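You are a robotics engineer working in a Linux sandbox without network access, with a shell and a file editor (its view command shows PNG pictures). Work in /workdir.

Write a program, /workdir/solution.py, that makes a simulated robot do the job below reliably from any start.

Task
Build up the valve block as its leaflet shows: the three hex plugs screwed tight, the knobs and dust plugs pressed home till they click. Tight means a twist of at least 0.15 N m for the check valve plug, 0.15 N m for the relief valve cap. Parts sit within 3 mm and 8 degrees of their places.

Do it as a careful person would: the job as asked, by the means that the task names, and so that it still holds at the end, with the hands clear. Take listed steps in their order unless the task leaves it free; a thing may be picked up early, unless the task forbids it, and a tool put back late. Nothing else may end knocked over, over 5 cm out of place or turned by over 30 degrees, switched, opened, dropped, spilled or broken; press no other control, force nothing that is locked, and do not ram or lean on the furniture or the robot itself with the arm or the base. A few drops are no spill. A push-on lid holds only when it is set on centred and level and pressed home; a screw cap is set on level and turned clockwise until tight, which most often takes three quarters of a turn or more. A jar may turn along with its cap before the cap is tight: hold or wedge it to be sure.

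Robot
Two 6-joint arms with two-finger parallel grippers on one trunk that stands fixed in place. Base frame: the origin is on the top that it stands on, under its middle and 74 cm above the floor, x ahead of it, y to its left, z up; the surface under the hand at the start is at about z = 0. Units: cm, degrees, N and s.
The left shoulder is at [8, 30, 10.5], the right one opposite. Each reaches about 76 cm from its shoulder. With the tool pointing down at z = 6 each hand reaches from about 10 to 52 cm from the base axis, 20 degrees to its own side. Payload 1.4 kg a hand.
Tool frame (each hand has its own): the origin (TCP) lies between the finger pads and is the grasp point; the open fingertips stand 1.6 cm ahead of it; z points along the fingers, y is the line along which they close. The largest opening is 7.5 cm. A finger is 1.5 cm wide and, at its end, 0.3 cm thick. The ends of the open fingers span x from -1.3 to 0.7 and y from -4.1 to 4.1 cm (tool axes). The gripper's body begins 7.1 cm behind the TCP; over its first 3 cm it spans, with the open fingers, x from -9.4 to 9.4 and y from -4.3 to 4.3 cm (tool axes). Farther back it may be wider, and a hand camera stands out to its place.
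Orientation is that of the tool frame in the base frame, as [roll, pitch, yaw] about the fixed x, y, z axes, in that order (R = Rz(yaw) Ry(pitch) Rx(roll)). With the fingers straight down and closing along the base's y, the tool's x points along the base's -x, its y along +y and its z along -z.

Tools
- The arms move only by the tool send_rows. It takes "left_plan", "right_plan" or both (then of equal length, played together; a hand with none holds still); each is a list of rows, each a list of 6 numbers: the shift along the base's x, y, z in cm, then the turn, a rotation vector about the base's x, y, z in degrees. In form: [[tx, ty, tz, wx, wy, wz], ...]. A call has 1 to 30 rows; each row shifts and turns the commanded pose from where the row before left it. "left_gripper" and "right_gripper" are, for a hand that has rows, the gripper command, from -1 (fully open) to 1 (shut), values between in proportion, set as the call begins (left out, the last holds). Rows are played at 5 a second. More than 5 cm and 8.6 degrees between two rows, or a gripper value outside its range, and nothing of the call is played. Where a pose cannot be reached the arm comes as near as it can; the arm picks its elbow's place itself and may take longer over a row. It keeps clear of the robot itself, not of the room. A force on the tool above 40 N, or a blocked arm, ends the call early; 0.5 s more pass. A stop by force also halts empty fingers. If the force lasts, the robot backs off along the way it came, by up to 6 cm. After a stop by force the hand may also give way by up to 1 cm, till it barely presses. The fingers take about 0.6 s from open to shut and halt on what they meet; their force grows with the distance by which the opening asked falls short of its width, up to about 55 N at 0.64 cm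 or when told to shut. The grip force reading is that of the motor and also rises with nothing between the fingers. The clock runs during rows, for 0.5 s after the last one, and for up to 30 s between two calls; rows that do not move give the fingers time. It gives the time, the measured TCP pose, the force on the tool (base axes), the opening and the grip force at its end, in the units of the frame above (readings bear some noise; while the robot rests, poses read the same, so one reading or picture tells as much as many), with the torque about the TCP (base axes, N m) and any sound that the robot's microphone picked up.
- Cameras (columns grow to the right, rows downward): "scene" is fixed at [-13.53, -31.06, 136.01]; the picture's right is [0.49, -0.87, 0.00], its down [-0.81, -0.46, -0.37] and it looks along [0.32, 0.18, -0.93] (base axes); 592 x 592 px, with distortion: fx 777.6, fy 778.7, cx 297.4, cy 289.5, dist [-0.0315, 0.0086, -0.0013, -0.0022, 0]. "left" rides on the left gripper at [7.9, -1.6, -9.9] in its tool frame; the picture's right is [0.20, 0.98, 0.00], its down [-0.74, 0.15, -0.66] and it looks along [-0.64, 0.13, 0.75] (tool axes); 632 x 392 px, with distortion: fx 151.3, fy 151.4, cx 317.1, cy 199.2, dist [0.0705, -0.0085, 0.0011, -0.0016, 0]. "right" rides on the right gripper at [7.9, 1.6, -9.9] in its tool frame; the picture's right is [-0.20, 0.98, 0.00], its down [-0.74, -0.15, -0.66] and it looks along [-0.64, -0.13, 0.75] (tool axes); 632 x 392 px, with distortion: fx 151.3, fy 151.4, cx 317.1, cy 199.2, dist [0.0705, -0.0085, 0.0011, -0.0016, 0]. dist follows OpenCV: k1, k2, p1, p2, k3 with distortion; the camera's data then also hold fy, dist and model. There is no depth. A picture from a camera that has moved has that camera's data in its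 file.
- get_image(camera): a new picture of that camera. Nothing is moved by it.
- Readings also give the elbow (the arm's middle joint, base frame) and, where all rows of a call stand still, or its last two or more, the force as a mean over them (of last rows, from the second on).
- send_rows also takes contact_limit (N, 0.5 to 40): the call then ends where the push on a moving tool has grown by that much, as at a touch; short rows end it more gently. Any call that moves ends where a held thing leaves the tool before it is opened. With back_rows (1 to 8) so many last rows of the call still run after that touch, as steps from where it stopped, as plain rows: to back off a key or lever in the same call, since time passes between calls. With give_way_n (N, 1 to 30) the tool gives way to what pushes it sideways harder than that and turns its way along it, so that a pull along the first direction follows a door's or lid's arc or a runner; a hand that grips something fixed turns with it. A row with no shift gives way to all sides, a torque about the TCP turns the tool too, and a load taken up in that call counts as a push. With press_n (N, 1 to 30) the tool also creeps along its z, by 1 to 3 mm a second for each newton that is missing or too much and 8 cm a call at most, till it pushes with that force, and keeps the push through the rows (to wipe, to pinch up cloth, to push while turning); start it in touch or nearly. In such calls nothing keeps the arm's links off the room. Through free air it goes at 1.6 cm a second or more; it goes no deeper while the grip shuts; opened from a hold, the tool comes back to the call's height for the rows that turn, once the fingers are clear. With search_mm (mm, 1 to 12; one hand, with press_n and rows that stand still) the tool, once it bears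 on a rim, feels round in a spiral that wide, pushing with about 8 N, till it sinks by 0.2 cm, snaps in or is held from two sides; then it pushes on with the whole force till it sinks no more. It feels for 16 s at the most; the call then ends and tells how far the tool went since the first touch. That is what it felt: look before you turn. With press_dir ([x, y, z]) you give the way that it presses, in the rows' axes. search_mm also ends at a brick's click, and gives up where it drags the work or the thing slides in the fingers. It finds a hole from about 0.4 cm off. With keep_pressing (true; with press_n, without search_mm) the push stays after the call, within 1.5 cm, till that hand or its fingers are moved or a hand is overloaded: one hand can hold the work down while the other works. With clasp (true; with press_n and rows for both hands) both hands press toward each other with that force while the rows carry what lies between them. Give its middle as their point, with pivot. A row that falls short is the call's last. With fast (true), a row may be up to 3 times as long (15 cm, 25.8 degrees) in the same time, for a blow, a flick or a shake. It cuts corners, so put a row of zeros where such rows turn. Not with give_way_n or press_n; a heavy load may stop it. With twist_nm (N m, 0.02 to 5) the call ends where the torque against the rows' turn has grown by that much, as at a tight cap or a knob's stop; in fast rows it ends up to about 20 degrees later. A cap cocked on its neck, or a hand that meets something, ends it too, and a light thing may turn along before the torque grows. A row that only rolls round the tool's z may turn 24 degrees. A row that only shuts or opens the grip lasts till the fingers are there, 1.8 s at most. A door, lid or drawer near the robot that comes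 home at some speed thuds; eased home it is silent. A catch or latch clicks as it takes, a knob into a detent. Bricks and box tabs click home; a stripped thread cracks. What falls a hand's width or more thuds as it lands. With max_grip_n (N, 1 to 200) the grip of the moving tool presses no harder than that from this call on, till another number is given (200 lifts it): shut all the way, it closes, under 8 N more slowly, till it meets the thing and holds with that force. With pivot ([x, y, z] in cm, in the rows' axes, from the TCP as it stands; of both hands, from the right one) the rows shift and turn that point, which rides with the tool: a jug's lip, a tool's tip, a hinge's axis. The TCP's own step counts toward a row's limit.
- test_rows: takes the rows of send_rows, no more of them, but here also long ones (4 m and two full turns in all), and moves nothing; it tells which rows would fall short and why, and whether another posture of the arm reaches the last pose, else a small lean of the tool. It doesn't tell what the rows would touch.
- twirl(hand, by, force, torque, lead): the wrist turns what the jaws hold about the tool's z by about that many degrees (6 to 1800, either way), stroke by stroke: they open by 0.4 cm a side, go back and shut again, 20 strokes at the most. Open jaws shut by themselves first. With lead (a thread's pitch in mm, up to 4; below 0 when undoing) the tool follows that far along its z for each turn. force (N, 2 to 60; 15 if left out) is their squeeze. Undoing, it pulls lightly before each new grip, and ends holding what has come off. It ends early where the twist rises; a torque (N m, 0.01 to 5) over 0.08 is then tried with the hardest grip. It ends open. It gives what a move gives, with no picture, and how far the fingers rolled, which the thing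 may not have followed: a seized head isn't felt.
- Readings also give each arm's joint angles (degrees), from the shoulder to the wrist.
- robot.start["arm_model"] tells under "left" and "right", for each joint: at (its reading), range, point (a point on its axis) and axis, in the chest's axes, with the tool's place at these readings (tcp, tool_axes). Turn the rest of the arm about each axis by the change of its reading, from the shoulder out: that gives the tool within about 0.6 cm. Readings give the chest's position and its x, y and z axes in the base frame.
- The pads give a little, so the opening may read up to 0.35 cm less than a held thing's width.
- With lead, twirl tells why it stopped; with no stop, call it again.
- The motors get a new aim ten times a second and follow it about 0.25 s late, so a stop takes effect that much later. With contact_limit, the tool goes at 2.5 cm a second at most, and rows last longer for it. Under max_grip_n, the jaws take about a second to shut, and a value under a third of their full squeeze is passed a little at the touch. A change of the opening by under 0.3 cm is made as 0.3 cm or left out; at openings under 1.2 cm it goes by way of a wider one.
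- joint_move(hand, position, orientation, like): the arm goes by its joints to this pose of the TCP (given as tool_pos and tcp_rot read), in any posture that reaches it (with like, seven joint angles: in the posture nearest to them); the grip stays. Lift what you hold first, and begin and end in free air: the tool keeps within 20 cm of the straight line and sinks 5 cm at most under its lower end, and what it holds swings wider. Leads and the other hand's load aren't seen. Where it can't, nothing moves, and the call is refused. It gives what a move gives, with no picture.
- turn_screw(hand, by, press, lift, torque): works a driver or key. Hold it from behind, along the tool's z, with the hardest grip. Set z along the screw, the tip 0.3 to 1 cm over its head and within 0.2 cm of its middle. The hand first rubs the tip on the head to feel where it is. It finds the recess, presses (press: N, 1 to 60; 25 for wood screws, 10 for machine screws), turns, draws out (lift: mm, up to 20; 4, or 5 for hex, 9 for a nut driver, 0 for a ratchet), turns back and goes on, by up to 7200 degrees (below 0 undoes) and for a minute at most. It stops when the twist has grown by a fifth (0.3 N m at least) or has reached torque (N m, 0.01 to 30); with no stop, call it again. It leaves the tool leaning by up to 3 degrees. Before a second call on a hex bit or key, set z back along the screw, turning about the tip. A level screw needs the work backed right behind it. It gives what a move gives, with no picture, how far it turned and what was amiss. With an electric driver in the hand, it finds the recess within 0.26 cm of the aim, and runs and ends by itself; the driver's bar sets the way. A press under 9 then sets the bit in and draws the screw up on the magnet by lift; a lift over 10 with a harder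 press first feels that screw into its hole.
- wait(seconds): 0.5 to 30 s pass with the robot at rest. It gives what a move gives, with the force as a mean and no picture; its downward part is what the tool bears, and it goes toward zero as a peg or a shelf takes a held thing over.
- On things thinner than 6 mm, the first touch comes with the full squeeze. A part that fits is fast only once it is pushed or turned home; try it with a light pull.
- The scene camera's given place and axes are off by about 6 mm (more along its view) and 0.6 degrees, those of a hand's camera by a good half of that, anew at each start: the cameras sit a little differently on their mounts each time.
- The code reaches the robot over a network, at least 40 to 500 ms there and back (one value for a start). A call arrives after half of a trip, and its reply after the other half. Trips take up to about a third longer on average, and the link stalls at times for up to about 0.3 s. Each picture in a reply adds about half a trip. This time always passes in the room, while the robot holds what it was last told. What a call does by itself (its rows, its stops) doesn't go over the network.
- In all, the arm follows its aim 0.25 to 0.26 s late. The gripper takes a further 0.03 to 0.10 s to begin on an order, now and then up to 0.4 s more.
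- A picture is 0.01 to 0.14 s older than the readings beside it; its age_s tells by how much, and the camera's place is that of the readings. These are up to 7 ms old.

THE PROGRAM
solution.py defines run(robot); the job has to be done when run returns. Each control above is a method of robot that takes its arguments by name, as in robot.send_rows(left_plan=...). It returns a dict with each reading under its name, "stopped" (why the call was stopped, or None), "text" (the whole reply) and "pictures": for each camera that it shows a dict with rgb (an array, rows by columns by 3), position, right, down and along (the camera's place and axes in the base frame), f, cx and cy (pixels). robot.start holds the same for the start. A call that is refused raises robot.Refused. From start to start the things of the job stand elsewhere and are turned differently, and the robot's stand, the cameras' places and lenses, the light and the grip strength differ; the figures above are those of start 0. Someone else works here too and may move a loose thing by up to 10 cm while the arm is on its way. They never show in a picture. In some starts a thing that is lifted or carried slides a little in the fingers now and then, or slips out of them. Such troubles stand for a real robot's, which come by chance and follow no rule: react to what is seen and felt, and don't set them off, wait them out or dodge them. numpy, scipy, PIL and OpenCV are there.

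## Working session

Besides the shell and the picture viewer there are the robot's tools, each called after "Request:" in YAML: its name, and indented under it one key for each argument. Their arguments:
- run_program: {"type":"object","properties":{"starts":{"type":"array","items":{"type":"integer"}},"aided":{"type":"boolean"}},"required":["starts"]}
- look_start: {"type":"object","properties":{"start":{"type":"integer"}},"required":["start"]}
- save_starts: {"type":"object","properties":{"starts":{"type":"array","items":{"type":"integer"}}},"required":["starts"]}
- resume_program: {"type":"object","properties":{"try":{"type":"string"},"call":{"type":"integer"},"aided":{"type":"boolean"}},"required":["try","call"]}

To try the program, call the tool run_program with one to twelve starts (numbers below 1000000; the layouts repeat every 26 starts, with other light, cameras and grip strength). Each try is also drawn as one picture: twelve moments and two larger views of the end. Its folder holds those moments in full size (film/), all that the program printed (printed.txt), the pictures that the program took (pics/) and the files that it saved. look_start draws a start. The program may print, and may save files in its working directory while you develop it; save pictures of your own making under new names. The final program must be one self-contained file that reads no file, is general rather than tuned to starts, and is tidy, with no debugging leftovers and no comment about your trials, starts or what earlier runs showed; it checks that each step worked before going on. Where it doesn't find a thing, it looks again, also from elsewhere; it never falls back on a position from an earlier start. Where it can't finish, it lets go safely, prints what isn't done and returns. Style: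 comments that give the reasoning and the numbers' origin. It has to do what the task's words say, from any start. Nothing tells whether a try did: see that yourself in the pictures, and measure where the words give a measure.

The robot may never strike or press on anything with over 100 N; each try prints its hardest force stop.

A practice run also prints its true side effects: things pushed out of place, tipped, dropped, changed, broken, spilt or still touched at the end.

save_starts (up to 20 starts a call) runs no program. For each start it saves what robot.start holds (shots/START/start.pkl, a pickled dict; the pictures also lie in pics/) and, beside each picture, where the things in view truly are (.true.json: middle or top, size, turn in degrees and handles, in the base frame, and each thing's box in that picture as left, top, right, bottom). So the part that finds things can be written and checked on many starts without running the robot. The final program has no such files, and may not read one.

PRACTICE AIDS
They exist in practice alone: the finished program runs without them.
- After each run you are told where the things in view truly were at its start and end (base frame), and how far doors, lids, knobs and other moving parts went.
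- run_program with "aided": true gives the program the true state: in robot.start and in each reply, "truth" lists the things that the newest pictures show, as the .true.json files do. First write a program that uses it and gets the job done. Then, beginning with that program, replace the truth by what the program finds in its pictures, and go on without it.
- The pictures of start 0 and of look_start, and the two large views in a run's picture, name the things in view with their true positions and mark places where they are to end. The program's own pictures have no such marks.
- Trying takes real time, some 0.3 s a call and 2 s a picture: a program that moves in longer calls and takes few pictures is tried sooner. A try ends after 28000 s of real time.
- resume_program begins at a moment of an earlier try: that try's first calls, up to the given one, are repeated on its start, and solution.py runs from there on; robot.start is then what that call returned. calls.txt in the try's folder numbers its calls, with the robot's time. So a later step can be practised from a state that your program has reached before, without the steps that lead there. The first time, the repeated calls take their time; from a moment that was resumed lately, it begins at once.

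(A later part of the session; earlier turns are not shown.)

Request:
run_program:
  starts: [160,161,164,168,178,157,166,180,170,171]
  aided: true

```text
start 160: the program ran to its end; ended at 1863 s after 1042 calls; force stops 0; side effects: none; picture: runs/032_start160/film.png
truly, at the start (base frame, cm): steel ball middle [17.2, -8.9, 1.0], turned -122.0 degrees; valve spool middle [39.7, -4.0, 4.5], turned -90.0 degrees; steel ball middle [46.9, -61.9, 1.0], turned -157.0 degrees; valve spool middle [39.7, -56.4, 4.5], turned -90.0 degrees; relief poppet middle [17.7, -4.4, 0.9], turned 70.0 degrees; relief spring middle [33.3, -16.4, 1.4], turned 11.0 degrees; relief valve o-ring middle [33.9, -62.6, 2.9], turned -90.0 degrees; check valve plug middle [48.2, -1.2, 1.4], turned 49.0 degrees; spool knob middle [44.6, 5.0, 1.4], turned -75.0 degrees; dust plug middle [16.5, -39.1, 1.2], turned 170.0 degrees; check valve plug middle [41.3, -62.7, 3.2], turned 83.0 degrees; spool knob middle [17.4, -70.1, 1.3], turned 10.0 degrees; dust plug middle [40.3, -30.8, 1.2], turned -108.0 degrees; relief valve cap middle [37.5, -39.5, 1.6], turned 68.0 degrees; long-shaft gear middle [42.8, 31.9, 4.9], turned -90.0 degrees; knurled nut middle [36.6, 31.9, 2.6], turned -90.0 degrees
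truly, at the end (base frame, cm): return spring middle [18.2, -33.6, 1.1], turned -79.0 degrees; valve spool middle [39.7, -4.0, 4.5], turned -90.0 degrees; return spring middle [18.1, -61.3, 1.1], turned -88.0 degrees; valve spool middle [39.8, -56.4, 4.5], turned -90.0 degrees; check valve plug middle [23.6, -23.6, 6.6], turned 18.0 degrees; spool knob middle [44.6, 5.0, 1.4], turned -75.0 degrees; dust plug middle [16.5, -39.1, 1.2], turned 170.0 degrees; check valve plug middle [23.6, -36.8, 6.6], turned 105.0 degrees; spool knob middle [17.4, -70.1, 1.3], turned 10.0 degrees; dust plug middle [40.3, -30.8, 1.2], turned -108.0 degrees; relief valve cap middle [23.6, -30.2, 6.8], turned 90.0 degrees; dowel pin middle [24.2, 31.9, 3.0], turned -90.0 degrees; dowel pin middle [24.2, 25.7, 3.0], turned -90.0 degrees; pump base middle [25.5, 48.8, 4.0], turned -90.0 degrees; thick washer middle [30.4, 25.7, 2.9], turned -90.0 degrees; knurled nut middle [36.6, 31.9, 2.6], turned -90.0 degrees
Stopped, as there is no way to take the return spring. Not built in: return spring, return spring, valve spool, valve spool, spool knob, spool knob, red dust plug, blue dust plug.
calls 1042 pics 166 cpu 119

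start 161: the program ran to its end; ended at 1416 s after 675 calls; force stops 0; side effects: none; picture: runs/032_start161/film.png
truly, at the start (base frame, cm): steel ball middle [36.4, 8.6, 1.0], turned 161.0 degrees; check spring middle [16.4, 12.6, 1.0], turned -54.0 degrees; check valve o-ring middle [22.3, 32.2, 2.9], turned -90.0 degrees; return spring middle [33.0, 6.7, 1.1], turned -12.0 degrees; valve spool middle [39.7, 26.0, 4.5], turned -90.0 degrees; steel ball middle [17.9, -22.9, 1.0], turned 175.0 degrees; check spring middle [32.0, -38.3, 1.0], turned -39.0 degrees; check valve o-ring middle [22.3, -32.6, 2.9], turned -90.0 degrees; return spring middle [18.2, -12.3, 1.1], turned 66.0 degrees; valve spool middle [39.7, -26.4, 4.5], turned -90.0 degrees; relief poppet middle [40.1, 1.8, 0.9], turned 73.0 degrees; relief spring middle [43.6, 23.2, 1.4], turned -85.0 degrees; relief valve o-ring middle [33.9, -32.6, 2.9], turned -90.0 degrees; spool knob middle [46.1, 6.9, 1.3], turned 83.0 degrees; dust plug middle [11.9, 10.0, 1.2], turned -127.0 degrees; check valve plug middle [14.9, -4.2, 1.4], turned -164.0 degrees
truly, at the end (base frame, cm): check spring middle [23.7, 6.4, 4.1], turned -24.0 degrees; check valve o-ring middle [23.6, 6.5, 6.3], turned -159.0 degrees; return spring middle [33.0, 6.7, 1.1], turned -12.0 degrees; valve spool middle [39.7, 26.1, 4.5], turned -91.0 degrees; steel ball middle [23.6, -6.7, 2.5], turned -133.0 degrees; check spring middle [23.6, -6.7, 4.1], turned 34.0 degrees; check valve o-ring middle [23.5, -6.8, 6.3], turned -21.0 degrees; return spring middle [18.2, -12.3, 1.1], turned 66.0 degrees; valve spool middle [39.7, -26.3, 4.5], turned -90.0 degrees; check valve plug middle [14.6, 33.5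, 1.4], turned -161.0 degrees; spool knob middle [46.1, 6.9, 1.3], turned 83.0 degrees; dust plug middle [11.9, 10.0, 1.2], turned -127.0 degrees; check valve plug middle [14.9, -4.2, 1.4], turned -164.0 degrees; spool knob middle [40.4, -9.2, 1.3], turned 13.0 degrees; dust plug middle [40.0, -4.5, 1.2], turned -5.0 degrees; relief valve cap middle [23.6, -0.2, 6.8], turned -102.0 degrees
Stopped, as there is no way to take the check valve plug. Not built in: check valve plug, check valve plug, return spring, return spring, valve spool, valve spool, spool knob, spool knob, red dust plug, blue dust plug.
calls 675 pics 166 cpu 111

start 164: the program ran to its end; ended at 2227 s after 1160 calls; force stops 0; side effects: none; picture: runs/032_start164/film.png
truly, at the start (base frame, cm): steel ball middle [36.7, -8.9, 1.0], turned -7.0 degrees; check spring middle [12.9, 18.6, 1.0], turned 158.0 degrees; check valve o-ring middle [22.3, 22.2, 2.9], turned -90.0 degrees; return spring middle [39.1, 20.7, 2.9], turned 142.0 degrees; valve spool middle [39.7, 16.0, 4.5], turned -90.0 degrees; steel ball middle [45.3, -38.6, 1.0], turned -113.0 degrees; check spring middle [41.3, -16.6, 1.0], turned -25.0 degrees; check valve o-ring middle [22.5, -41.7, 2.9], turned -91.0 degrees; return spring middle [23.1, -33.1, 2.9], turned 15.0 degrees; valve spool middle [40.0, -35.6, 4.5], turned -91.0 degrees; relief poppet middle [22.1, 15.6, 2.7], turned -131.0 degrees; relief spring middle [35.5, 3.8, 1.0], turned -22.0 degrees; relief valve o-ring middle [34.1, -41.8, 2.9], turned -91.0 degrees; check valve plug middle [14.7, 9.6, 1.4], turned 68.0 degrees; spool knob middle [45.1, 16.2, 1.3], turned 83.0 degrees; dust plug middle [50.3, 18.8, 1.2], turned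 36.0 degrees
truly, at the end (base frame, cm): check valve o-ring middle [23.5, -3.6, 6.2], turned -65.0 degrees; return spring middle [39.2, 20.7, 2.9], turned 141.0 degrees; valve spool middle [39.8, 16.0, 4.5], turned -90.0 degrees; check spring middle [23.7, -16.8, 4.1], turned -62.0 degrees; check valve o-ring middle [23.7, -16.9, 6.3], turned -23.0 degrees; return spring middle [23.1, -33.2, 2.9], turned 15.0 degrees; valve spool middle [40.0, -35.7, 4.5], turned -90.0 degrees; check valve plug middle [23.6, -3.6, 7.0], turned 103.0 degrees; spool knob middle [45.1, 16.2, 1.3], turned 83.0 degrees; dust plug middle [50.3, 18.8, 1.2], turned 36.0 degrees; check valve plug middle [39.0, -20.2, 1.4], turned -140.0 degrees; spool knob middle [49.5, -44.5, 1.4], turned -127.0 degrees; dust plug middle [21.7, -24.0, 1.1], turned 128.0 degrees; relief valve cap middle [23.6, -10.2, 6.8], turned -16.0 degrees; plain bush middle [24.2, 39.5, 2.6], turned -90.0 degrees; plain bush middle [24.2, 33.3, 2.6], turned -90.0 degrees
Stopped, as the fingers shut to 0.0 cm, which is no check valve plug. Not built in: check valve plug, check valve plug, return spring, return spring, valve spool, valve spool, spool knob, spool knob, red dust plug, blue dust plug.
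calls 1160 pics 227 cpu 139

start 168: the program ran to its end; ended at 1403 s after 726 calls; force stops 0; side effects: none; picture: runs/032_start168/film.png
truly, at the start (base frame, cm): steel ball middle [17.5, -10.1, 1.0], turned -26.0 degrees; check valve o-ring middle [23.1, 22.2, 2.9], turned -93.0 degrees; return spring middle [39.9, 19.9, 2.9], turned -4.0 degrees; valve spool middle [40.2, 15.2, 4.5], turned -93.0 degrees; steel ball middle [36.6, -37.4, 2.8], turned 103.0 degrees; check valve o-ring middle [23.2, -44.3, 2.9], turned -88.0 degrees; return spring middle [15.7, -46.6, 1.1], turned -79.0 degrees; valve spool middle [40.4, -37.6, 4.5], turned -88.0 degrees; relief poppet middle [34.3, -17.0, 0.9], turned 23.0 degrees; relief spring middle [41.2, 1.0, 1.4], turned 110.0 degrees; relief valve o-ring middle [34.8, -44.0, 2.9], turned -88.0 degrees; check valve plug middle [41.9, 28.1, 1.7], turned -162.0 degrees; spool knob middle [14.3, 21.0, 1.3], turned 47.0 degrees; dust plug middle [39.3, -21.7, 1.2], turned 150.0 degrees; check valve plug middle [30.4, -37.5, 3.2], turned 68.0 degrees; spool knob middle [47.4, -47.1, 1.3], turned -120.0 degrees
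truly, at the end (base frame, cm): check spring middle [23.6, -3.5, 4.1], turned 140.0 degrees; check valve o-ring middle [23.6, -3.5, 6.3], turned -160.0 degrees; return spring middle [40.2, 19.9, 2.9], turned -5.0 degrees; valve spool middle [40.4, 15.3, 4.5], turned -93.0 degrees; check spring middle [23.6, -16.9, 4.1], turned -149.0 degrees; check valve o-ring middle [23.6, -16.8, 6.2], turned 1.0 degrees; return spring middle [15.7, -46.6, 1.1], turned -79.0 degrees; valve spool middle [40.7, -37.5, 4.5], turned -86.0 degrees; check valve plug middle [41.4, 28.4, 1.7], turned -157.0 degrees; spool knob middle [14.3, 21.0, 1.3], turned 47.0 degrees; dust plug middle [45.1, -19.3, 1.2], turned 131.0 degrees; check valve plug middle [30.5, -37.6, 3.2], turned 67.0 degrees; spool knob middle [47.4, -47.1, 1.3], turned -120.0 degrees; dust plug middle [35.8, -1.2, 1.2], turned 91.0 degrees; relief valve cap middle [23.6, -10.2, 6.8], turned 38.0 degrees; plain bush middle [24.2, 39.5, 2.6], turned -90.0 degrees
Stopped, as the fingers did not find the bench. Not built in: check valve plug, check valve plug, return spring, return spring, valve spool, valve spool, spool knob, spool knob, red dust plug, blue dust plug.
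calls 726 pics 138 cpu 77

start 178: the program ran to its end; ended at 2022 s after 1030 calls; force stops 0; side effects: none; picture: runs/032_start178/film.png
truly, at the start (base frame, cm): steel ball middle [17.4, -6.9, 1.0], turned -155.0 degrees; check spring middle [15.3, 16.3, 1.0], turned 89.0 degrees; check valve o-ring middle [22.2, 21.8, 2.9], turned -94.0 degrees; return spring middle [18.2, 27.6, 1.1], turned 156.0 degrees; valve spool middle [39.1, 14.2, 4.5], turned -94.0 degrees; steel ball middle [12.7, -41.0, 1.0], turned 1.0 degrees; check spring middle [18.2, -34.2, 1.0], turned -59.0 degrees; check valve o-ring middle [22.3, -42.6, 2.9], turned -90.0 degrees; return spring middle [14.4, -16.9, 1.1], turned -131.0 degrees; valve spool middle [39.7, -36.4, 4.5], turned -90.0 degrees; relief poppet middle [41.2, -12.5, 0.9], turned 8.0 degrees; relief spring middle [15.6, 9.7, 1.4], turned -111.0 degrees; relief valve o-ring middle [33.9, -42.6, 2.9], turned -90.0 degrees; check valve plug middle [33.4, 14.2, 3.2], turned 88.0 degrees; spool knob middle [33.0, 28.9, 1.3], turned 36.0 degrees; dust plug middle [12.3, -0.8, 1.2], turned 46.0 degrees
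truly, at the end (base frame, cm): valve spool middle [28.7, -6.9, 6.7], turned -133.0 degrees; valve spool middle [28.7, -13.5, 6.7], turned -39.0 degrees; check valve plug middle [23.6, -3.6, 6.6], turned 95.0 degrees; spool knob middle [28.7, -6.9, 10.7], turned -50.0 degrees; dust plug middle [28.7, -0.7, 6.7], turned 17.0 degrees; check valve plug middle [23.6, -16.8, 6.6], turned -112.0 degrees; spool knob middle [28.7, -13.5, 10.7], turned -121.0 degrees; dust plug middle [28.7, -19.7, 6.7], turned -38.0 degrees; relief valve cap middle [23.6, -10.2, 6.8], turned 52.0 degrees; plain bush middle [24.2, 39.5, 2.6], turned -90.0 degrees; plain bush middle [24.2, 33.3, 2.6], turned -90.0 degrees; dowel pin middle [24.2, 45.7, 3.0], turned -90.0 degrees; flanged bush middle [30.4, 39.5, 1.6], turned -90.0 degrees; thick washer middle [30.4, 45.7, 2.9], turned -90.0 degrees; blind bush middle [30.4, 33.3, 1.6], turned -90.0 degrees; dowel pin middle [24.2, 51.9, 3.0], turned -90.0 degrees
The valve block is built up.
calls 1030 pics 156 cpu 91

start 157: the program ran to its end; ended at 2404 s after 1207 calls; force stops 0; side effects: none; picture: runs/032_start157/film.png
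truly, at the start (base frame, cm): steel ball middle [33.0, 6.2, 1.0], turned -57.0 degrees; check spring middle [40.2, 19.7, 1.0], turned -162.0 degrees; check valve o-ring middle [22.3, 37.2, 2.9], turned -90.0 degrees; return spring middle [48.5, 28.2, 1.1], turned -3.0 degrees; valve spool middle [39.7, 31.0, 4.5], turned -90.0 degrees; steel ball middle [21.5, 18.3, 1.0], turned -49.0 degrees; check spring middle [39.0, -27.1, 2.8], turned 141.0 degrees; check valve o-ring middle [21.6, -27.4, 2.9], turned -84.0 degrees; valve spool middle [38.3, -19.3, 4.5], turned -84.0 degrees; relief poppet middle [40.5, -0.9, 0.9], turned -11.0 degrees; relief spring middle [44.5, 40.7, 1.0], turned -85.0 degrees; relief valve o-ring middle [33.2, -26.1, 2.9], turned -84.0 degrees; check valve plug middle [13.0, -2.2, 1.4], turned -8.0 degrees; spool knob middle [40.0, 15.3, 1.3], turned -89.0 degrees; dust plug middle [13.4, 31.3, 1.2], turned -163.0 degrees; check valve plug middle [18.9, -21.1, 3.2], turned 63.0 degrees
truly, at the end (base frame, cm): valve spool middle [28.7, 8.1, 6.7], turned -141.0 degrees; valve spool middle [28.7, 1.5, 6.7], turned -53.0 degrees; check valve plug middle [23.6, 11.4, 6.6], turned 7.0 degrees; spool knob middle [28.7, 8.1, 10.7], turned -109.0 degrees; dust plug middle [13.4, 31.3, 1.2], turned -163.0 degrees; check valve plug middle [23.6, -1.8, 6.6], turned -175.0 degrees; spool knob middle [28.7, 1.5, 10.7], turned 180.0 degrees; dust plug middle [30.6, -38.3, 1.2], turned -98.0 degrees; relief valve cap middle [23.6, 4.8, 6.8], turned 119.0 degrees; plain bush middle [24.2, 48.3, 2.6], turned -90.0 degrees; blind bush middle [30.4, 48.3, 1.6], turned -90.0 degrees; valve parts board middle [29.7, -20.3, 1.5], turned -83.0 degrees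; valve parts board middle [31.1, 30.9, 1.5], turned -90.0 degrees; plain bush middle [24.2, 54.5, 2.6], turned -90.0 degrees; shaft cap middle [36.4, 48.3, 2.5], turned -90.0 degrees; dowel pin middle [24.2, 60.7, 3.0], turned -90.0 degrees
Stopped, as there is no way to take the red dust plug. Not built in: red dust plug, blue dust plug.
calls 1207 pics 212 cpu 136

start 166: the program ran to its end; ended at 2288 s after 1137 calls; force stops 0; side effects: none; picture: runs/032_start166/film.png
truly, at the start (base frame, cm): steel ball middle [15.8, 22.0, 1.0], turned 160.0 degrees; check spring middle [21.9, 26.9, 1.0], turned -105.0 degrees; check valve o-ring middle [22.3, 22.2, 2.9], turned -90.0 degrees; return spring middle [16.6, -1.9, 1.1], turned 72.0 degrees; valve spool middle [39.7, 16.0, 4.5], turned -90.0 degrees; check spring middle [44.2, -44.5, 0.9], turned 86.0 degrees; check valve o-ring middle [22.5, -45.3, 2.9], turned -91.0 degrees; return spring middle [30.4, -35.1, 2.9], turned -154.0 degrees; valve spool middle [40.0, -39.4, 4.5], turned -91.0 degrees; relief poppet middle [15.1, 4.2, 0.9], turned 35.0 degrees; relief spring middle [45.2, 24.0, 1.4], turned 42.0 degrees; relief valve o-ring middle [34.1, -45.5, 2.9], turned -91.0 degrees; check valve plug middle [29.0, 19.8, 3.2], turned -158.0 degrees; spool knob middle [39.9, 24.4, 3.1], turned -55.0 degrees; dust plug middle [15.6, 14.3, 1.2], turned 126.0 degrees; check valve plug middle [40.5, -22.7, 1.4], turned 61.0 degrees
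truly, at the end (base frame, cm): valve spool middle [28.7, -6.9, 6.7], turned -130.0 degrees; valve spool middle [28.7, -13.5, 6.7], turned -39.0 degrees; check valve plug middle [23.6, -3.6, 6.6], turned 163.0 degrees; spool knob middle [28.7, -6.9, 10.7], turned 5.0 degrees; dust plug middle [28.7, -0.7, 6.7], turned 144.0 degrees; check valve plug middle [23.6, -16.8, 6.6], turned 40.0 degrees; spool knob middle [28.7, -13.5, 10.7], turned 93.0 degrees; dust plug middle [28.7, -19.7, 6.7], turned 4.0 degrees; relief valve cap middle [23.6, -10.2, 6.8], turned -132.0 degrees; plain bush middle [24.2, 39.5, 2.6], turned -90.0 degrees; plain bush middle [24.2, 33.3, 2.6], turned -90.0 degrees; flanged bush middle [30.4, 39.5, 1.6], turned -90.0 degrees; thick washer middle [30.4, 45.7, 2.9], turned -90.0 degrees; blind bush middle [30.4, 33.3, 1.6], turned -90.0 degrees; pump parts board middle [33.5, 42.6, 1.5], turned -90.0 degrees; shaft seal middle [36.6, 39.5, 2.2], turned -90.0 degrees
The valve block is built up.
calls 1137 pics 166 cpu 99

start 180: the program ran to its end; ended at 702 s after 250 calls; force stops 0; side effects: none; picture: runs/032_start180/film.png
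truly, at the start (base frame, cm): steel ball middle [33.8, -6.1, 1.0], turned -151.0 degrees; check spring middle [41.7, 7.4, 1.0], turned -104.0 degrees; check valve o-ring middle [22.7, 27.4, 2.9], turned -92.0 degrees; return spring middle [40.4, -6.0, 1.1], turned -17.0 degrees; valve spool middle [39.9, 20.7, 4.5], turned -92.0 degrees; steel ball middle [33.3, -20.5, 1.0], turned 113.0 degrees; check spring middle [43.6, -37.8, 1.0], turned -69.0 degrees; check valve o-ring middle [22.3, -37.6, 2.9], turned -90.0 degrees; return spring middle [12.7, -17.7, 1.1], turned -36.0 degrees; valve spool middle [39.7, -31.4, 4.5], turned -90.0 degrees; relief poppet middle [32.6, 10.7, 1.0], turned 99.0 degrees; relief spring middle [43.3, 30.8, 1.0], turned 138.0 degrees; relief valve o-ring middle [33.9, -37.6, 2.9], turned -90.0 degrees; check valve plug middle [17.4, 16.5, 1.4], turned -76.0 degrees; spool knob middle [39.0, 15.7, 3.1], turned -27.0 degrees; dust plug middle [17.4, 35.3, 1.2], turned -168.0 degrees
truly, at the end (base frame, cm): steel ball middle [33.8, -6.1, 1.0], turned -151.0 degrees; check spring middle [41.7, 7.4, 1.0], turned -104.0 degrees; check valve o-ring middle [22.7, 27.3, 2.9], turned -91.0 degrees; return spring middle [40.4, -6.0, 1.1], turned -17.0 degrees; valve spool middle [40.0, 20.7, 4.5], turned -91.0 degrees; steel ball middle [33.3, -20.5, 1.0], turned 113.0 degrees; check spring middle [43.6, -37.8, 1.0], turned -69.0 degrees; check valve o-ring middle [22.3, -37.6, 2.9], turned -90.0 degrees; valve spool middle [39.7, -31.4, 4.5], turned -90.0 degrees; relief poppet middle [32.6, 10.7, 1.0], turned 99.0 degrees; relief spring middle [43.3, 30.8, 1.0], turned 138.0 degrees; relief valve o-ring middle [33.9, -37.6, 2.9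], turned -90.0 degrees; check valve plug middle [17.4, 16.5, 1.4], turned -76.0 degrees; spool knob middle [39.1, 15.7, 3.1], turned -26.0 degrees; dust plug middle [17.4, 35.3, 1.2], turned -168.0 degrees; check valve plug middle [22.8, -47.2, 1.4], turned 89.0 degrees
Stopped, as there is no way to take the relief poppet. Not built in: relief poppet, steel ball, steel ball, relief spring, check spring, check spring, relief valve o-ring, check valve o-ring, check valve o-ring, relief valve cap, check valve plug, check valve plug, return spring, return spring, valve spool, valve spool, spool knob, spool knob, red dust plug, blue dust plug.
calls 250 pics 97 cpu 86

start 170: the program ran to its end; ended at 853 s after 351 calls; force stops 0; side effects: none; picture: runs/032_start170/film.png
truly, at the start (base frame, cm): steel ball middle [32.8, 18.3, 2.8], turned 73.0 degrees; check spring middle [29.4, 13.0, 1.0], turned 55.0 degrees; check valve o-ring middle [22.3, 34.5, 2.9], turned -95.0 degrees; return spring middle [39.6, 5.0, 1.1], turned 26.0 degrees; valve spool middle [39.1, 26.7, 4.5], turned -95.0 degrees; steel ball middle [16.1, 3.4, 1.0], turned 82.0 degrees; check spring middle [18.3, -12.7, 1.0], turned 167.0 degrees; check valve o-ring middle [23.2, -31.4, 2.9], turned -89.0 degrees; return spring middle [26.6, -41.6, 1.1], turned 15.0 degrees; valve spool middle [40.6, -25.0, 4.5], turned -89.0 degrees; relief spring middle [46.6, 33.0, 1.4], turned -156.0 degrees; relief valve o-ring middle [34.8, -31.3, 2.9], turned -89.0 degrees; check valve plug middle [47.5, 25.1, 1.4], turned 128.0 degrees; spool knob middle [32.8, 33.9, 3.1], turned -118.0 degrees; dust plug middle [38.2, 11.1, 1.2], turned 13.0 degrees; check valve plug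 middle [25.0, -25.5, 3.2], turned 177.0 degrees
truly, at the end (base frame, cm): steel ball middle [32.8, 2.2, 1.0], turned -91.0 degrees; check valve o-ring middle [22.3, 34.5, 2.9], turned -95.0 degrees; return spring middle [39.6, 5.0, 1.1], turned 26.0 degrees; valve spool middle [39.1, 26.7, 4.5], turned -95.0 degrees; check spring middle [18.3, -12.7, 1.0], turned 167.0 degrees; check valve o-ring middle [23.2, -31.4, 2.9], turned -89.0 degrees; return spring middle [26.6, -41.6, 1.1], turned 15.0 degrees; valve spool middle [40.6, -25.0, 4.5], turned -89.0 degrees; relief spring middle [46.6, 33.0, 1.4], turned -156.0 degrees; relief valve o-ring middle [34.8, -31.3, 2.9], turned -89.0 degrees; check valve plug middle [47.5, 25.1, 1.4], turned 128.0 degrees; dust plug middle [34.5, 6.6, 1.2], turned 7.0 degrees; check valve plug middle [25.0, -25.5, 3.2], turned 177.0 degrees; spool knob middle [16.9, -31.2, 1.3], turned 130.0 degrees; dust plug middle [51.2, -26.9, 1.2], turned -114.0 degrees; relief valve cap middle [37.6, -1.4, 1.6], turned -171.0 degrees
Stopped, as there is no way to take the steel ball. Not built in: steel ball, relief spring, check spring, check spring, relief valve o-ring, check valve o-ring, check valve o-ring, relief valve cap, check valve plug, check valve plug, return spring, return spring, valve spool, valve spool, spool knob, spool knob, red dust plug, blue dust plug.
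calls 351 pics 122 cpu 119

start 171: the program ran to its end; ended at 2041 s after 1057 calls; force stops 0; side effects: none; picture: runs/032_start171/film.png
truly, at the start (base frame, cm): steel ball middle [16.4, 25.1, 1.0], turned -49.0 degrees; check spring middle [46.4, 15.5, 1.0], turned -54.0 degrees; check valve o-ring middle [22.3, 22.2, 2.9], turned -90.0 degrees; return spring middle [44.1, 25.4, 1.1], turned -69.0 degrees; valve spool middle [39.7, 16.0, 4.5], turned -90.0 degrees; steel ball middle [12.8, -4.1, 1.0], turned 120.0 degrees; check spring middle [42.0, -24.7, 1.0], turned 160.0 degrees; check valve o-ring middle [22.3, -42.6, 2.9], turned -90.0 degrees; return spring middle [37.2, -18.9, 1.1], turned 89.0 degrees; valve spool middle [39.7, -36.4, 4.5], turned -90.0 degrees; relief poppet middle [33.6, 5.7, 1.0], turned -20.0 degrees; relief spring middle [38.5, -4.0, 1.4], turned 148.0 degrees; relief valve o-ring middle [33.9, -42.6, 2.9], turned -90.0 degrees; check valve plug middle [14.5, 1.5, 1.4], turned -106.0 degrees; spool knob middle [38.1, 26.9, 1.3], turned -164.0 degrees; dust plug middle [7.6, 10.6, 1.2], turned 113.0 degrees
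truly, at the end (base frame, cm): valve spool middle [28.7, -6.9, 6.7], turned -128.0 degrees; valve spool middle [28.7, -13.5, 6.7], turned -37.0 degrees; check valve plug middle [23.6, -3.6, 6.6], turned -86.0 degrees; spool knob middle [28.7, -6.9, 10.7], turned -134.0 degrees; dust plug middle [28.7, -0.7, 6.7], turned 134.0 degrees; check valve plug middle [23.6, -16.8, 6.6], turned 41.0 degrees; spool knob middle [28.7, -13.5, 10.7], turned 24.0 degrees; dust plug middle [28.7, -19.7, 6.7], turned 167.0 degrees; relief valve cap middle [23.6, -10.2, 6.8], turned 102.0 degrees; plain bush middle [24.2, 33.3, 2.6], turned -90.0 degrees; flanged bush middle [30.4, 39.5, 1.6], turned -90.0 degrees; blind bush middle [30.4, 33.3, 1.6], turned -90.0 degrees; valve parts board middle [31.1, -36.5, 1.5], turned -89.0 degrees; pump parts board middle [33.5, 42.6, 1.5], turned -90.0 degrees; shaft seal middle [36.6, 39.5, 2.2], turned -90.0 degrees; shaft cap middle [36.4, 33.3, 2.5], turned -90.0 degrees
The valve block is built up.
calls 1057 pics 155 cpu 103
```

```bash
cd /workdir; LIM=12 python dev/sum.py 32 | cut -c1-170
```

```text
== 157 (L1) Stopped, as there is no way to take the red dust plug. Not built in: red dust plug, blue dust plug. | calls 1207 pics 212 cpu 136
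  [149 p44] [rel spring +0.0] recheck <relief spring [43.87 40.49 1.1 ] t90 g3.8 m0.54> | truth-belief [ 0.63 0.21 -0.1 ] tilt 90
  [174 p46] [rel spring +0.0] set_down
  [196 p49] [rel spring +0.0] set_down
  [299 p66] [rel o-ring +0.0] !! take Trouble the fingers shut to 0.05 cm, which is no relief valve o-ring
  [656 p96] [ck plug +6.6] BAD fit [ truth [ 0.06 -0.14 0.05] tilt 0
  [664 p99] [ck plug -6.6] recheck gone truth-belief [ 9.36 -0.53 0.05] tilt 1
  [670 p102] [ck plug -6.6] recheck gone truth-belief [ 3.35 -1.16 0.05] tilt 0
  [792 p108] [ck plug -6.6] BAD fit [ truth [ 0.12 -0.14 0.05] tilt 0
  [816 p112] [return spring +3.3] hover w 1.32 truth-belief(tool) [-0.56 0.03 0.03] tilt 1
  [861 p112] [return spring +3.3] hops -0.2 -0.23 -0.27 -0.27 -0.26 -0.26 -1.06
  [1025 p138] [red dust plug +9.5] !! plan_grip Trouble there is no way to take the red dust plug
  [1033 p141] [red dust plug +9.5] !! plan_grip Trouble there is no way to take the red dust plug
  ... 18 more
== 160 (L4) Stopped, as there is no way to take the return spring. Not built in: return spring, return spring, valve spool, valve spool, spool knob, spool knob, red dust 
  [171 p47] [ck spring +6.6] STOP right None ["right hand out of reach, approached as far as the arm can: row 2 (row 2:
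  [238 p60] [rel o-ring +0.0] hover w 0.46 truth-belief(tool) [ 0.23 -0.27 -0.07] tilt 11
  [308 p72] [ck o-ring -6.6] hover w 0.53 truth-belief(tool) [ 0.28 -0.01 0.01] tilt 7
  [482 p84] [ck plug +6.6] STOP right stopped in row 3 (right hand): the held thing left the tool; the commanded pose
  [560 p86] [ck plug +6.6] BAD fit [ truth [-0.2 -0.1 0.05] tilt 0
  [667 p95] [ck plug -6.6] BAD fit [ truth [-0.13 -0.1 0.05] tilt 0
  [670 p96] [return spring +3.3] !! plan_grip Trouble there is no way to take the return spring
  [670 p96] [return spring +3.3] !! plan_grip Trouble there is no way to take the return spring
  [687 p99] [return spring +3.3] !! plan_grip Trouble there is no way to take the return spring
  [699 p99] [return spring +3.3] !! plan_grip Trouble there is no way to take the return spring
  [715 p102] [return spring +3.3] !! plan_grip Trouble there is no way to take the return spring
  [727 p102] [return spring +3.3] !! plan_grip Trouble there is no way to take the return spring
  ... 15 more
== 161 (L5)  is no way to take the check valve plug. Not built in: check valve plug, check valve plug, return spring, return spring, valve spool, valve spool, spool knob,
  [147 p43] [rel spring +0.0] recheck <relief spring [42.76 23.63 1.35] t0 g3.2 m0.60> | truth-belief [ 0.84 -0.43 0.05] tilt 0
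  [147 p43] [rel spring +0.0] !! plan_grip Trouble there is no way to take the relief spring
  [147 p43] [rel spring +0.0] !! plan_grip Trouble there is no way to take the relief spring
  [158 p47] [rel spring +0.0] recheck <relief spring [42.84 23.49 1.35] t0 g3.1 m0.55> | truth-belief [ 0.76 -0.29 0.05] tilt 0
  [158 p47] [rel spring +0.0] !! plan_grip Trouble there is no way to take the relief spring
  [158 p47] [rel spring +0.0] !! plan_grip Trouble there is no way to take the relief spring
  [160 p47] [rel spring +0.0] !! plan_grip Trouble there is no way to take the relief spring
  [488 p95] [ck plug +6.6] !! plan_grip Trouble there is no way to take the check valve plug
  [495 p98] [ck plug +6.6] !! plan_grip Trouble there is no way to take the check valve plug
  [497 p98] [ck plug +6.6] !! plan_grip Trouble there is no way to take the check valve plug
  [503 p101] [ck plug +6.6] !! plan_grip Trouble there is no way to take the check valve plug
  [505 p101] [ck plug +6.6] !! plan_grip Trouble there is no way to take the check valve plug
  ... 15 more
== 164 (L8) o 0.0 cm, which is no check valve plug. Not built in: check valve plug, check valve plug, return spring, return spring, valve spool, valve spool, spool knob, 
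  [77 p30] [rel poppet +0.0] STOP left stopped in row 5 (left hand): the held thing left the tool; the commanded pose i
  [77 p30] [rel poppet +0.0] !! travel Dropped the relief poppet has left the fingers
  [79 p30] [rel poppet +0.0] SEARCH relief poppet [22.77 8.29 7.19]
  [150 p43] [steel ball -6.6] recheck <steel ball [ 45.18 -38.03 0.95] t0 g0.9 m0.41> | truth-belief [ 0.12 -0.57 0.05] tilt 0
  [195 p48] [rel spring +0.0] set_down
  [215 p51] [rel spring +0.0] set_down
  [239 p57] [ck spring +6.6] recheck <check spring [12.78 18.8 1. ] t0 g4.0 m0.73> | truth-belief [-3.78 -4.7 -0. ] tilt 0 DOUBT
  [244 p59] [ck spring +6.6] recheck gone truth-belief [-3.78 -4.7 -0. ] tilt 0
  [348 p76] [ck o-ring +6.6] STOP left None ["left hand out of reach, approached as far as the arm can: row 1 (row 1: t
  [349 p76] [ck o-ring +6.6] STOP left None ["left hand out of reach, approached as far as the arm can: row 2 (row 2: t
  [350 p76] [ck o-ring +6.6] STOP left None ["left hand out of reach, approached as far as the arm can: row 3 (row 3: t
  [351 p76] [ck o-ring +6.6] STOP left None ["left hand out of reach, approached as far as the arm can: row 4 (row 4: t
  ... 48 more
== 166 (L10) The valve block is built up. | calls 1137 pics 166 cpu 99
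  [77 p30] [rel poppet +0.0] STOP left stopped in row 7 (left hand): the held thing left the tool; the commanded pose i
  [77 p30] [rel poppet +0.0] !! take Dropped the relief poppet has left the fingers
  [79 p30] [rel poppet +0.0] SEARCH relief poppet [15.11 4.43 3.13]
  [82 p31] [rel poppet +0.0] recheck <relief poppet [13.5 3.81 1.04] t46 g1.5 m0.28> | truth-belief [-0.1 -0.21 0.16] tilt 90
  [84 p32] [rel poppet +0.0] recheck <relief poppet [13.66 3.53 0.9 ] t0 g3.0 m0.57> | truth-belief [-0.26 0.07 0.3 ] tilt 90 DOUBT
  [89 p34] [rel poppet +0.0] recheck <relief poppet [13.98 3.61 1.15] t90 g2.7 m0.58> | truth-belief [-0.58 -0.01 0.05] tilt 90 DOUBT
  [112 p37] [rel poppet +0.0] set_down
  [133 p40] [rel poppet +0.0] set_down
  [175 p47] [rel poppet +0.0] hops -1.26 -1.23 -1.26
  [283 p58] [rel spring +0.0] hops -0.58 -0.53 -0.51 -1.55
  [332 p67] [ck spring -6.6] set_down
  [352 p70] [ck spring -6.6] set_down
  ... 5 more
== 168 (L12) d, as the fingers did not find the bench. Not built in: check valve plug, check valve plug, return spring, return spring, valve spool, valve spool, spool kno
  [227 p52] [ck spring +6.6] hops -0.96 -0.98 -1.0 -1.02 -0.96 -0.69 -1.36
  [230 p53] [ck spring +6.6] BAD fit [ truth [-0.23 -0.12 2.4 ] tilt 50
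  [349 p68] [ck o-ring +6.6] hops 0.95 0.96 0.96 0.96 0.91 0.92 0.72
  [501 p85] [rel cap +0.0] BAD fit [ truth [-0.15 0.08 0. ] tilt 0
  [518 p89] [ck plug +6.6] !! touch Trouble the fingers did not find the bench
  [530 p90] [ck plug +6.6] !! touch Trouble the fingers did not find the bench
  [542 p91] [ck plug +6.6] !! touch Trouble the fingers did not find the bench
  [581 p104] [ck plug +6.6] !! touch Trouble the fingers did not find the bench
  [595 p105] [ck plug +6.6] !! touch Trouble the fingers did not find the bench
  [600 p106] [ck plug +6.6] recheck <check valve plug [41.47 28.84 1.81] t109 g2.5 m0.31> | truth-belief [ 0.33 -0.64 -0.11] tilt 109 DOUBT
  [604 p108] [ck plug +6.6] recheck <check valve plug [41.59 28.86 1.81] t109 g2.5 m0.31> | truth-belief [ 0.21 -0.66 -0.11] tilt 109
  [614 p109] [ck plug +6.6] !! touch Trouble the fingers did not find the bench
  ... 4 more
== 170 (L14) ck valve o-ring, check valve o-ring, relief valve cap, check valve plug, check valve plug, return spring, return spring, valve spool, valve spool, spool knob
  [81 p33] [rel poppet +0.0] !! plan_grip Trouble there is no way to take the relief poppet
  [91 p33] [rel poppet +0.0] !! plan_grip Trouble there is no way to take the relief poppet
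  [101 p37] [rel poppet +0.0] !! plan_grip Trouble there is no way to take the relief poppet
  [134 p45] [steel ball +6.6] recheck gone 
  [137 p46] [steel ball +6.6] recheck <steel ball [33.1 3.07 0.95] t0 g0.6 m0.46> | truth-belief [-0.3 -0.87 0.05] tilt 94 DOUBT
  [142 p48] [steel ball +6.6] !! plan_grip Trouble there is no way to take the steel ball
  [168 p51] [steel ball -6.6] !! plan_grip Trouble there is no way to take the steel ball
  [175 p54] [steel ball -6.6] !! plan_grip Trouble there is no way to take the steel ball
  [177 p54] [steel ball -6.6] !! plan_grip Trouble there is no way to take the steel ball
  [184 p57] [steel ball -6.6] !! plan_grip Trouble there is no way to take the steel ball
  [186 p57] [steel ball -6.6] !! plan_grip Trouble there is no way to take the steel ball
  [193 p60] [steel ball -6.6] !! plan_grip Trouble there is no way to take the steel ball
  ... 14 more
== 171 (L15) The valve block is built up. | calls 1057 pics 155 cpu 103
  [65 p29] [rel poppet +0.0] recheck <relief poppet [33.65 5.51 0.9 ] t0 g3.4 m0.64> | truth-belief [-0.05 0.19 0.1 ] tilt 46 DOUBT
  [100 p34] [rel poppet +0.0] set_down
  [137 p43] [steel ball +6.6] !! plan_grip Trouble there is no way to take the steel ball
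  [218 p55] [ck spring +6.6] recheck <check spring [46.34 15.55 1. ] t0 g2.5 m0.65> | truth-belief [-0.84 -6.95 -0. ] tilt 0 DOUBT
  [222 p57] [ck spring +6.6] recheck gone truth-belief [-0.84 -6.95 -0. ] tilt 0
  [423 p92] [rel cap +0.0] hops -0.4 -0.44 -0.61
  [639 p100] [ck plug +6.6] BAD fit [ truth [-0.02 0.05 0.05] tilt 0
  [780 p109] [ck plug -6.6] BAD fit [ truth [-0.01 0.05 0.05] tilt 0
== 178 (L22) The valve block is built up. | calls 1030 pics 156 cpu 91
  [208 p53] [ck spring -6.6] !! plan_grip Trouble there is no way to take the check spring
  [302 p71] [ck o-ring +6.6] hover w 0.58 truth-belief(tool) [ 0.72 0.05 -0.86] tilt 34
  [602 p94] [ck plug +6.6] BAD fit [ truth [-0.11 0.05 0.05] tilt 0
  [856 p122] [spool knob +3.3] set_down
  [882 p128] [spool knob +3.3] set_down
== 180 (L24) heck valve o-ring, check valve o-ring, relief valve cap, check valve plug, check valve plug, return spring, return spring, valve spool, valve spool, spool kn
  [68 p30] [rel poppet +0.0] recheck <relief poppet [32.54 11.32 1.04] t46 g3.8 m0.74> | truth-belief [ 0.06 -0.62 -0.04] tilt 46 DOUBT
  [73 p32] [rel poppet +0.0] recheck <relief poppet [32.78 11.34 1.04] t46 g2.5 m0.61> | truth-belief [-0.18 -0.64 -0.04] tilt 46 DOUBT
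  [73 p32] [rel poppet +0.0] !! plan_grip Trouble there is no way to take the relief poppet
  [75 p32] [rel poppet +0.0] !! plan_grip Trouble there is no way to take the relief poppet
  [82 p35] [rel poppet +0.0] !! plan_grip Trouble there is no way to take the relief poppet
  [84 p35] [rel poppet +0.0] !! plan_grip Trouble there is no way to take the relief poppet
  [93 p39] [rel poppet +0.0] !! plan_grip Trouble there is no way to take the relief poppet
  [123 p52] [rel poppet +0.0] !! plan_grip Trouble there is no way to take the relief poppet
  [134 p55] [rel poppet +0.0] !! plan_grip Trouble there is no way to take the relief poppet
  [136 p55] [rel poppet +0.0] !! plan_grip Trouble there is no way to take the relief poppet
  [143 p58] [rel poppet +0.0] !! plan_grip Trouble there is no way to take the relief poppet
  [145 p58] [rel poppet +0.0] !! plan_grip Trouble there is no way to take the relief poppet
  ... 10 more
```

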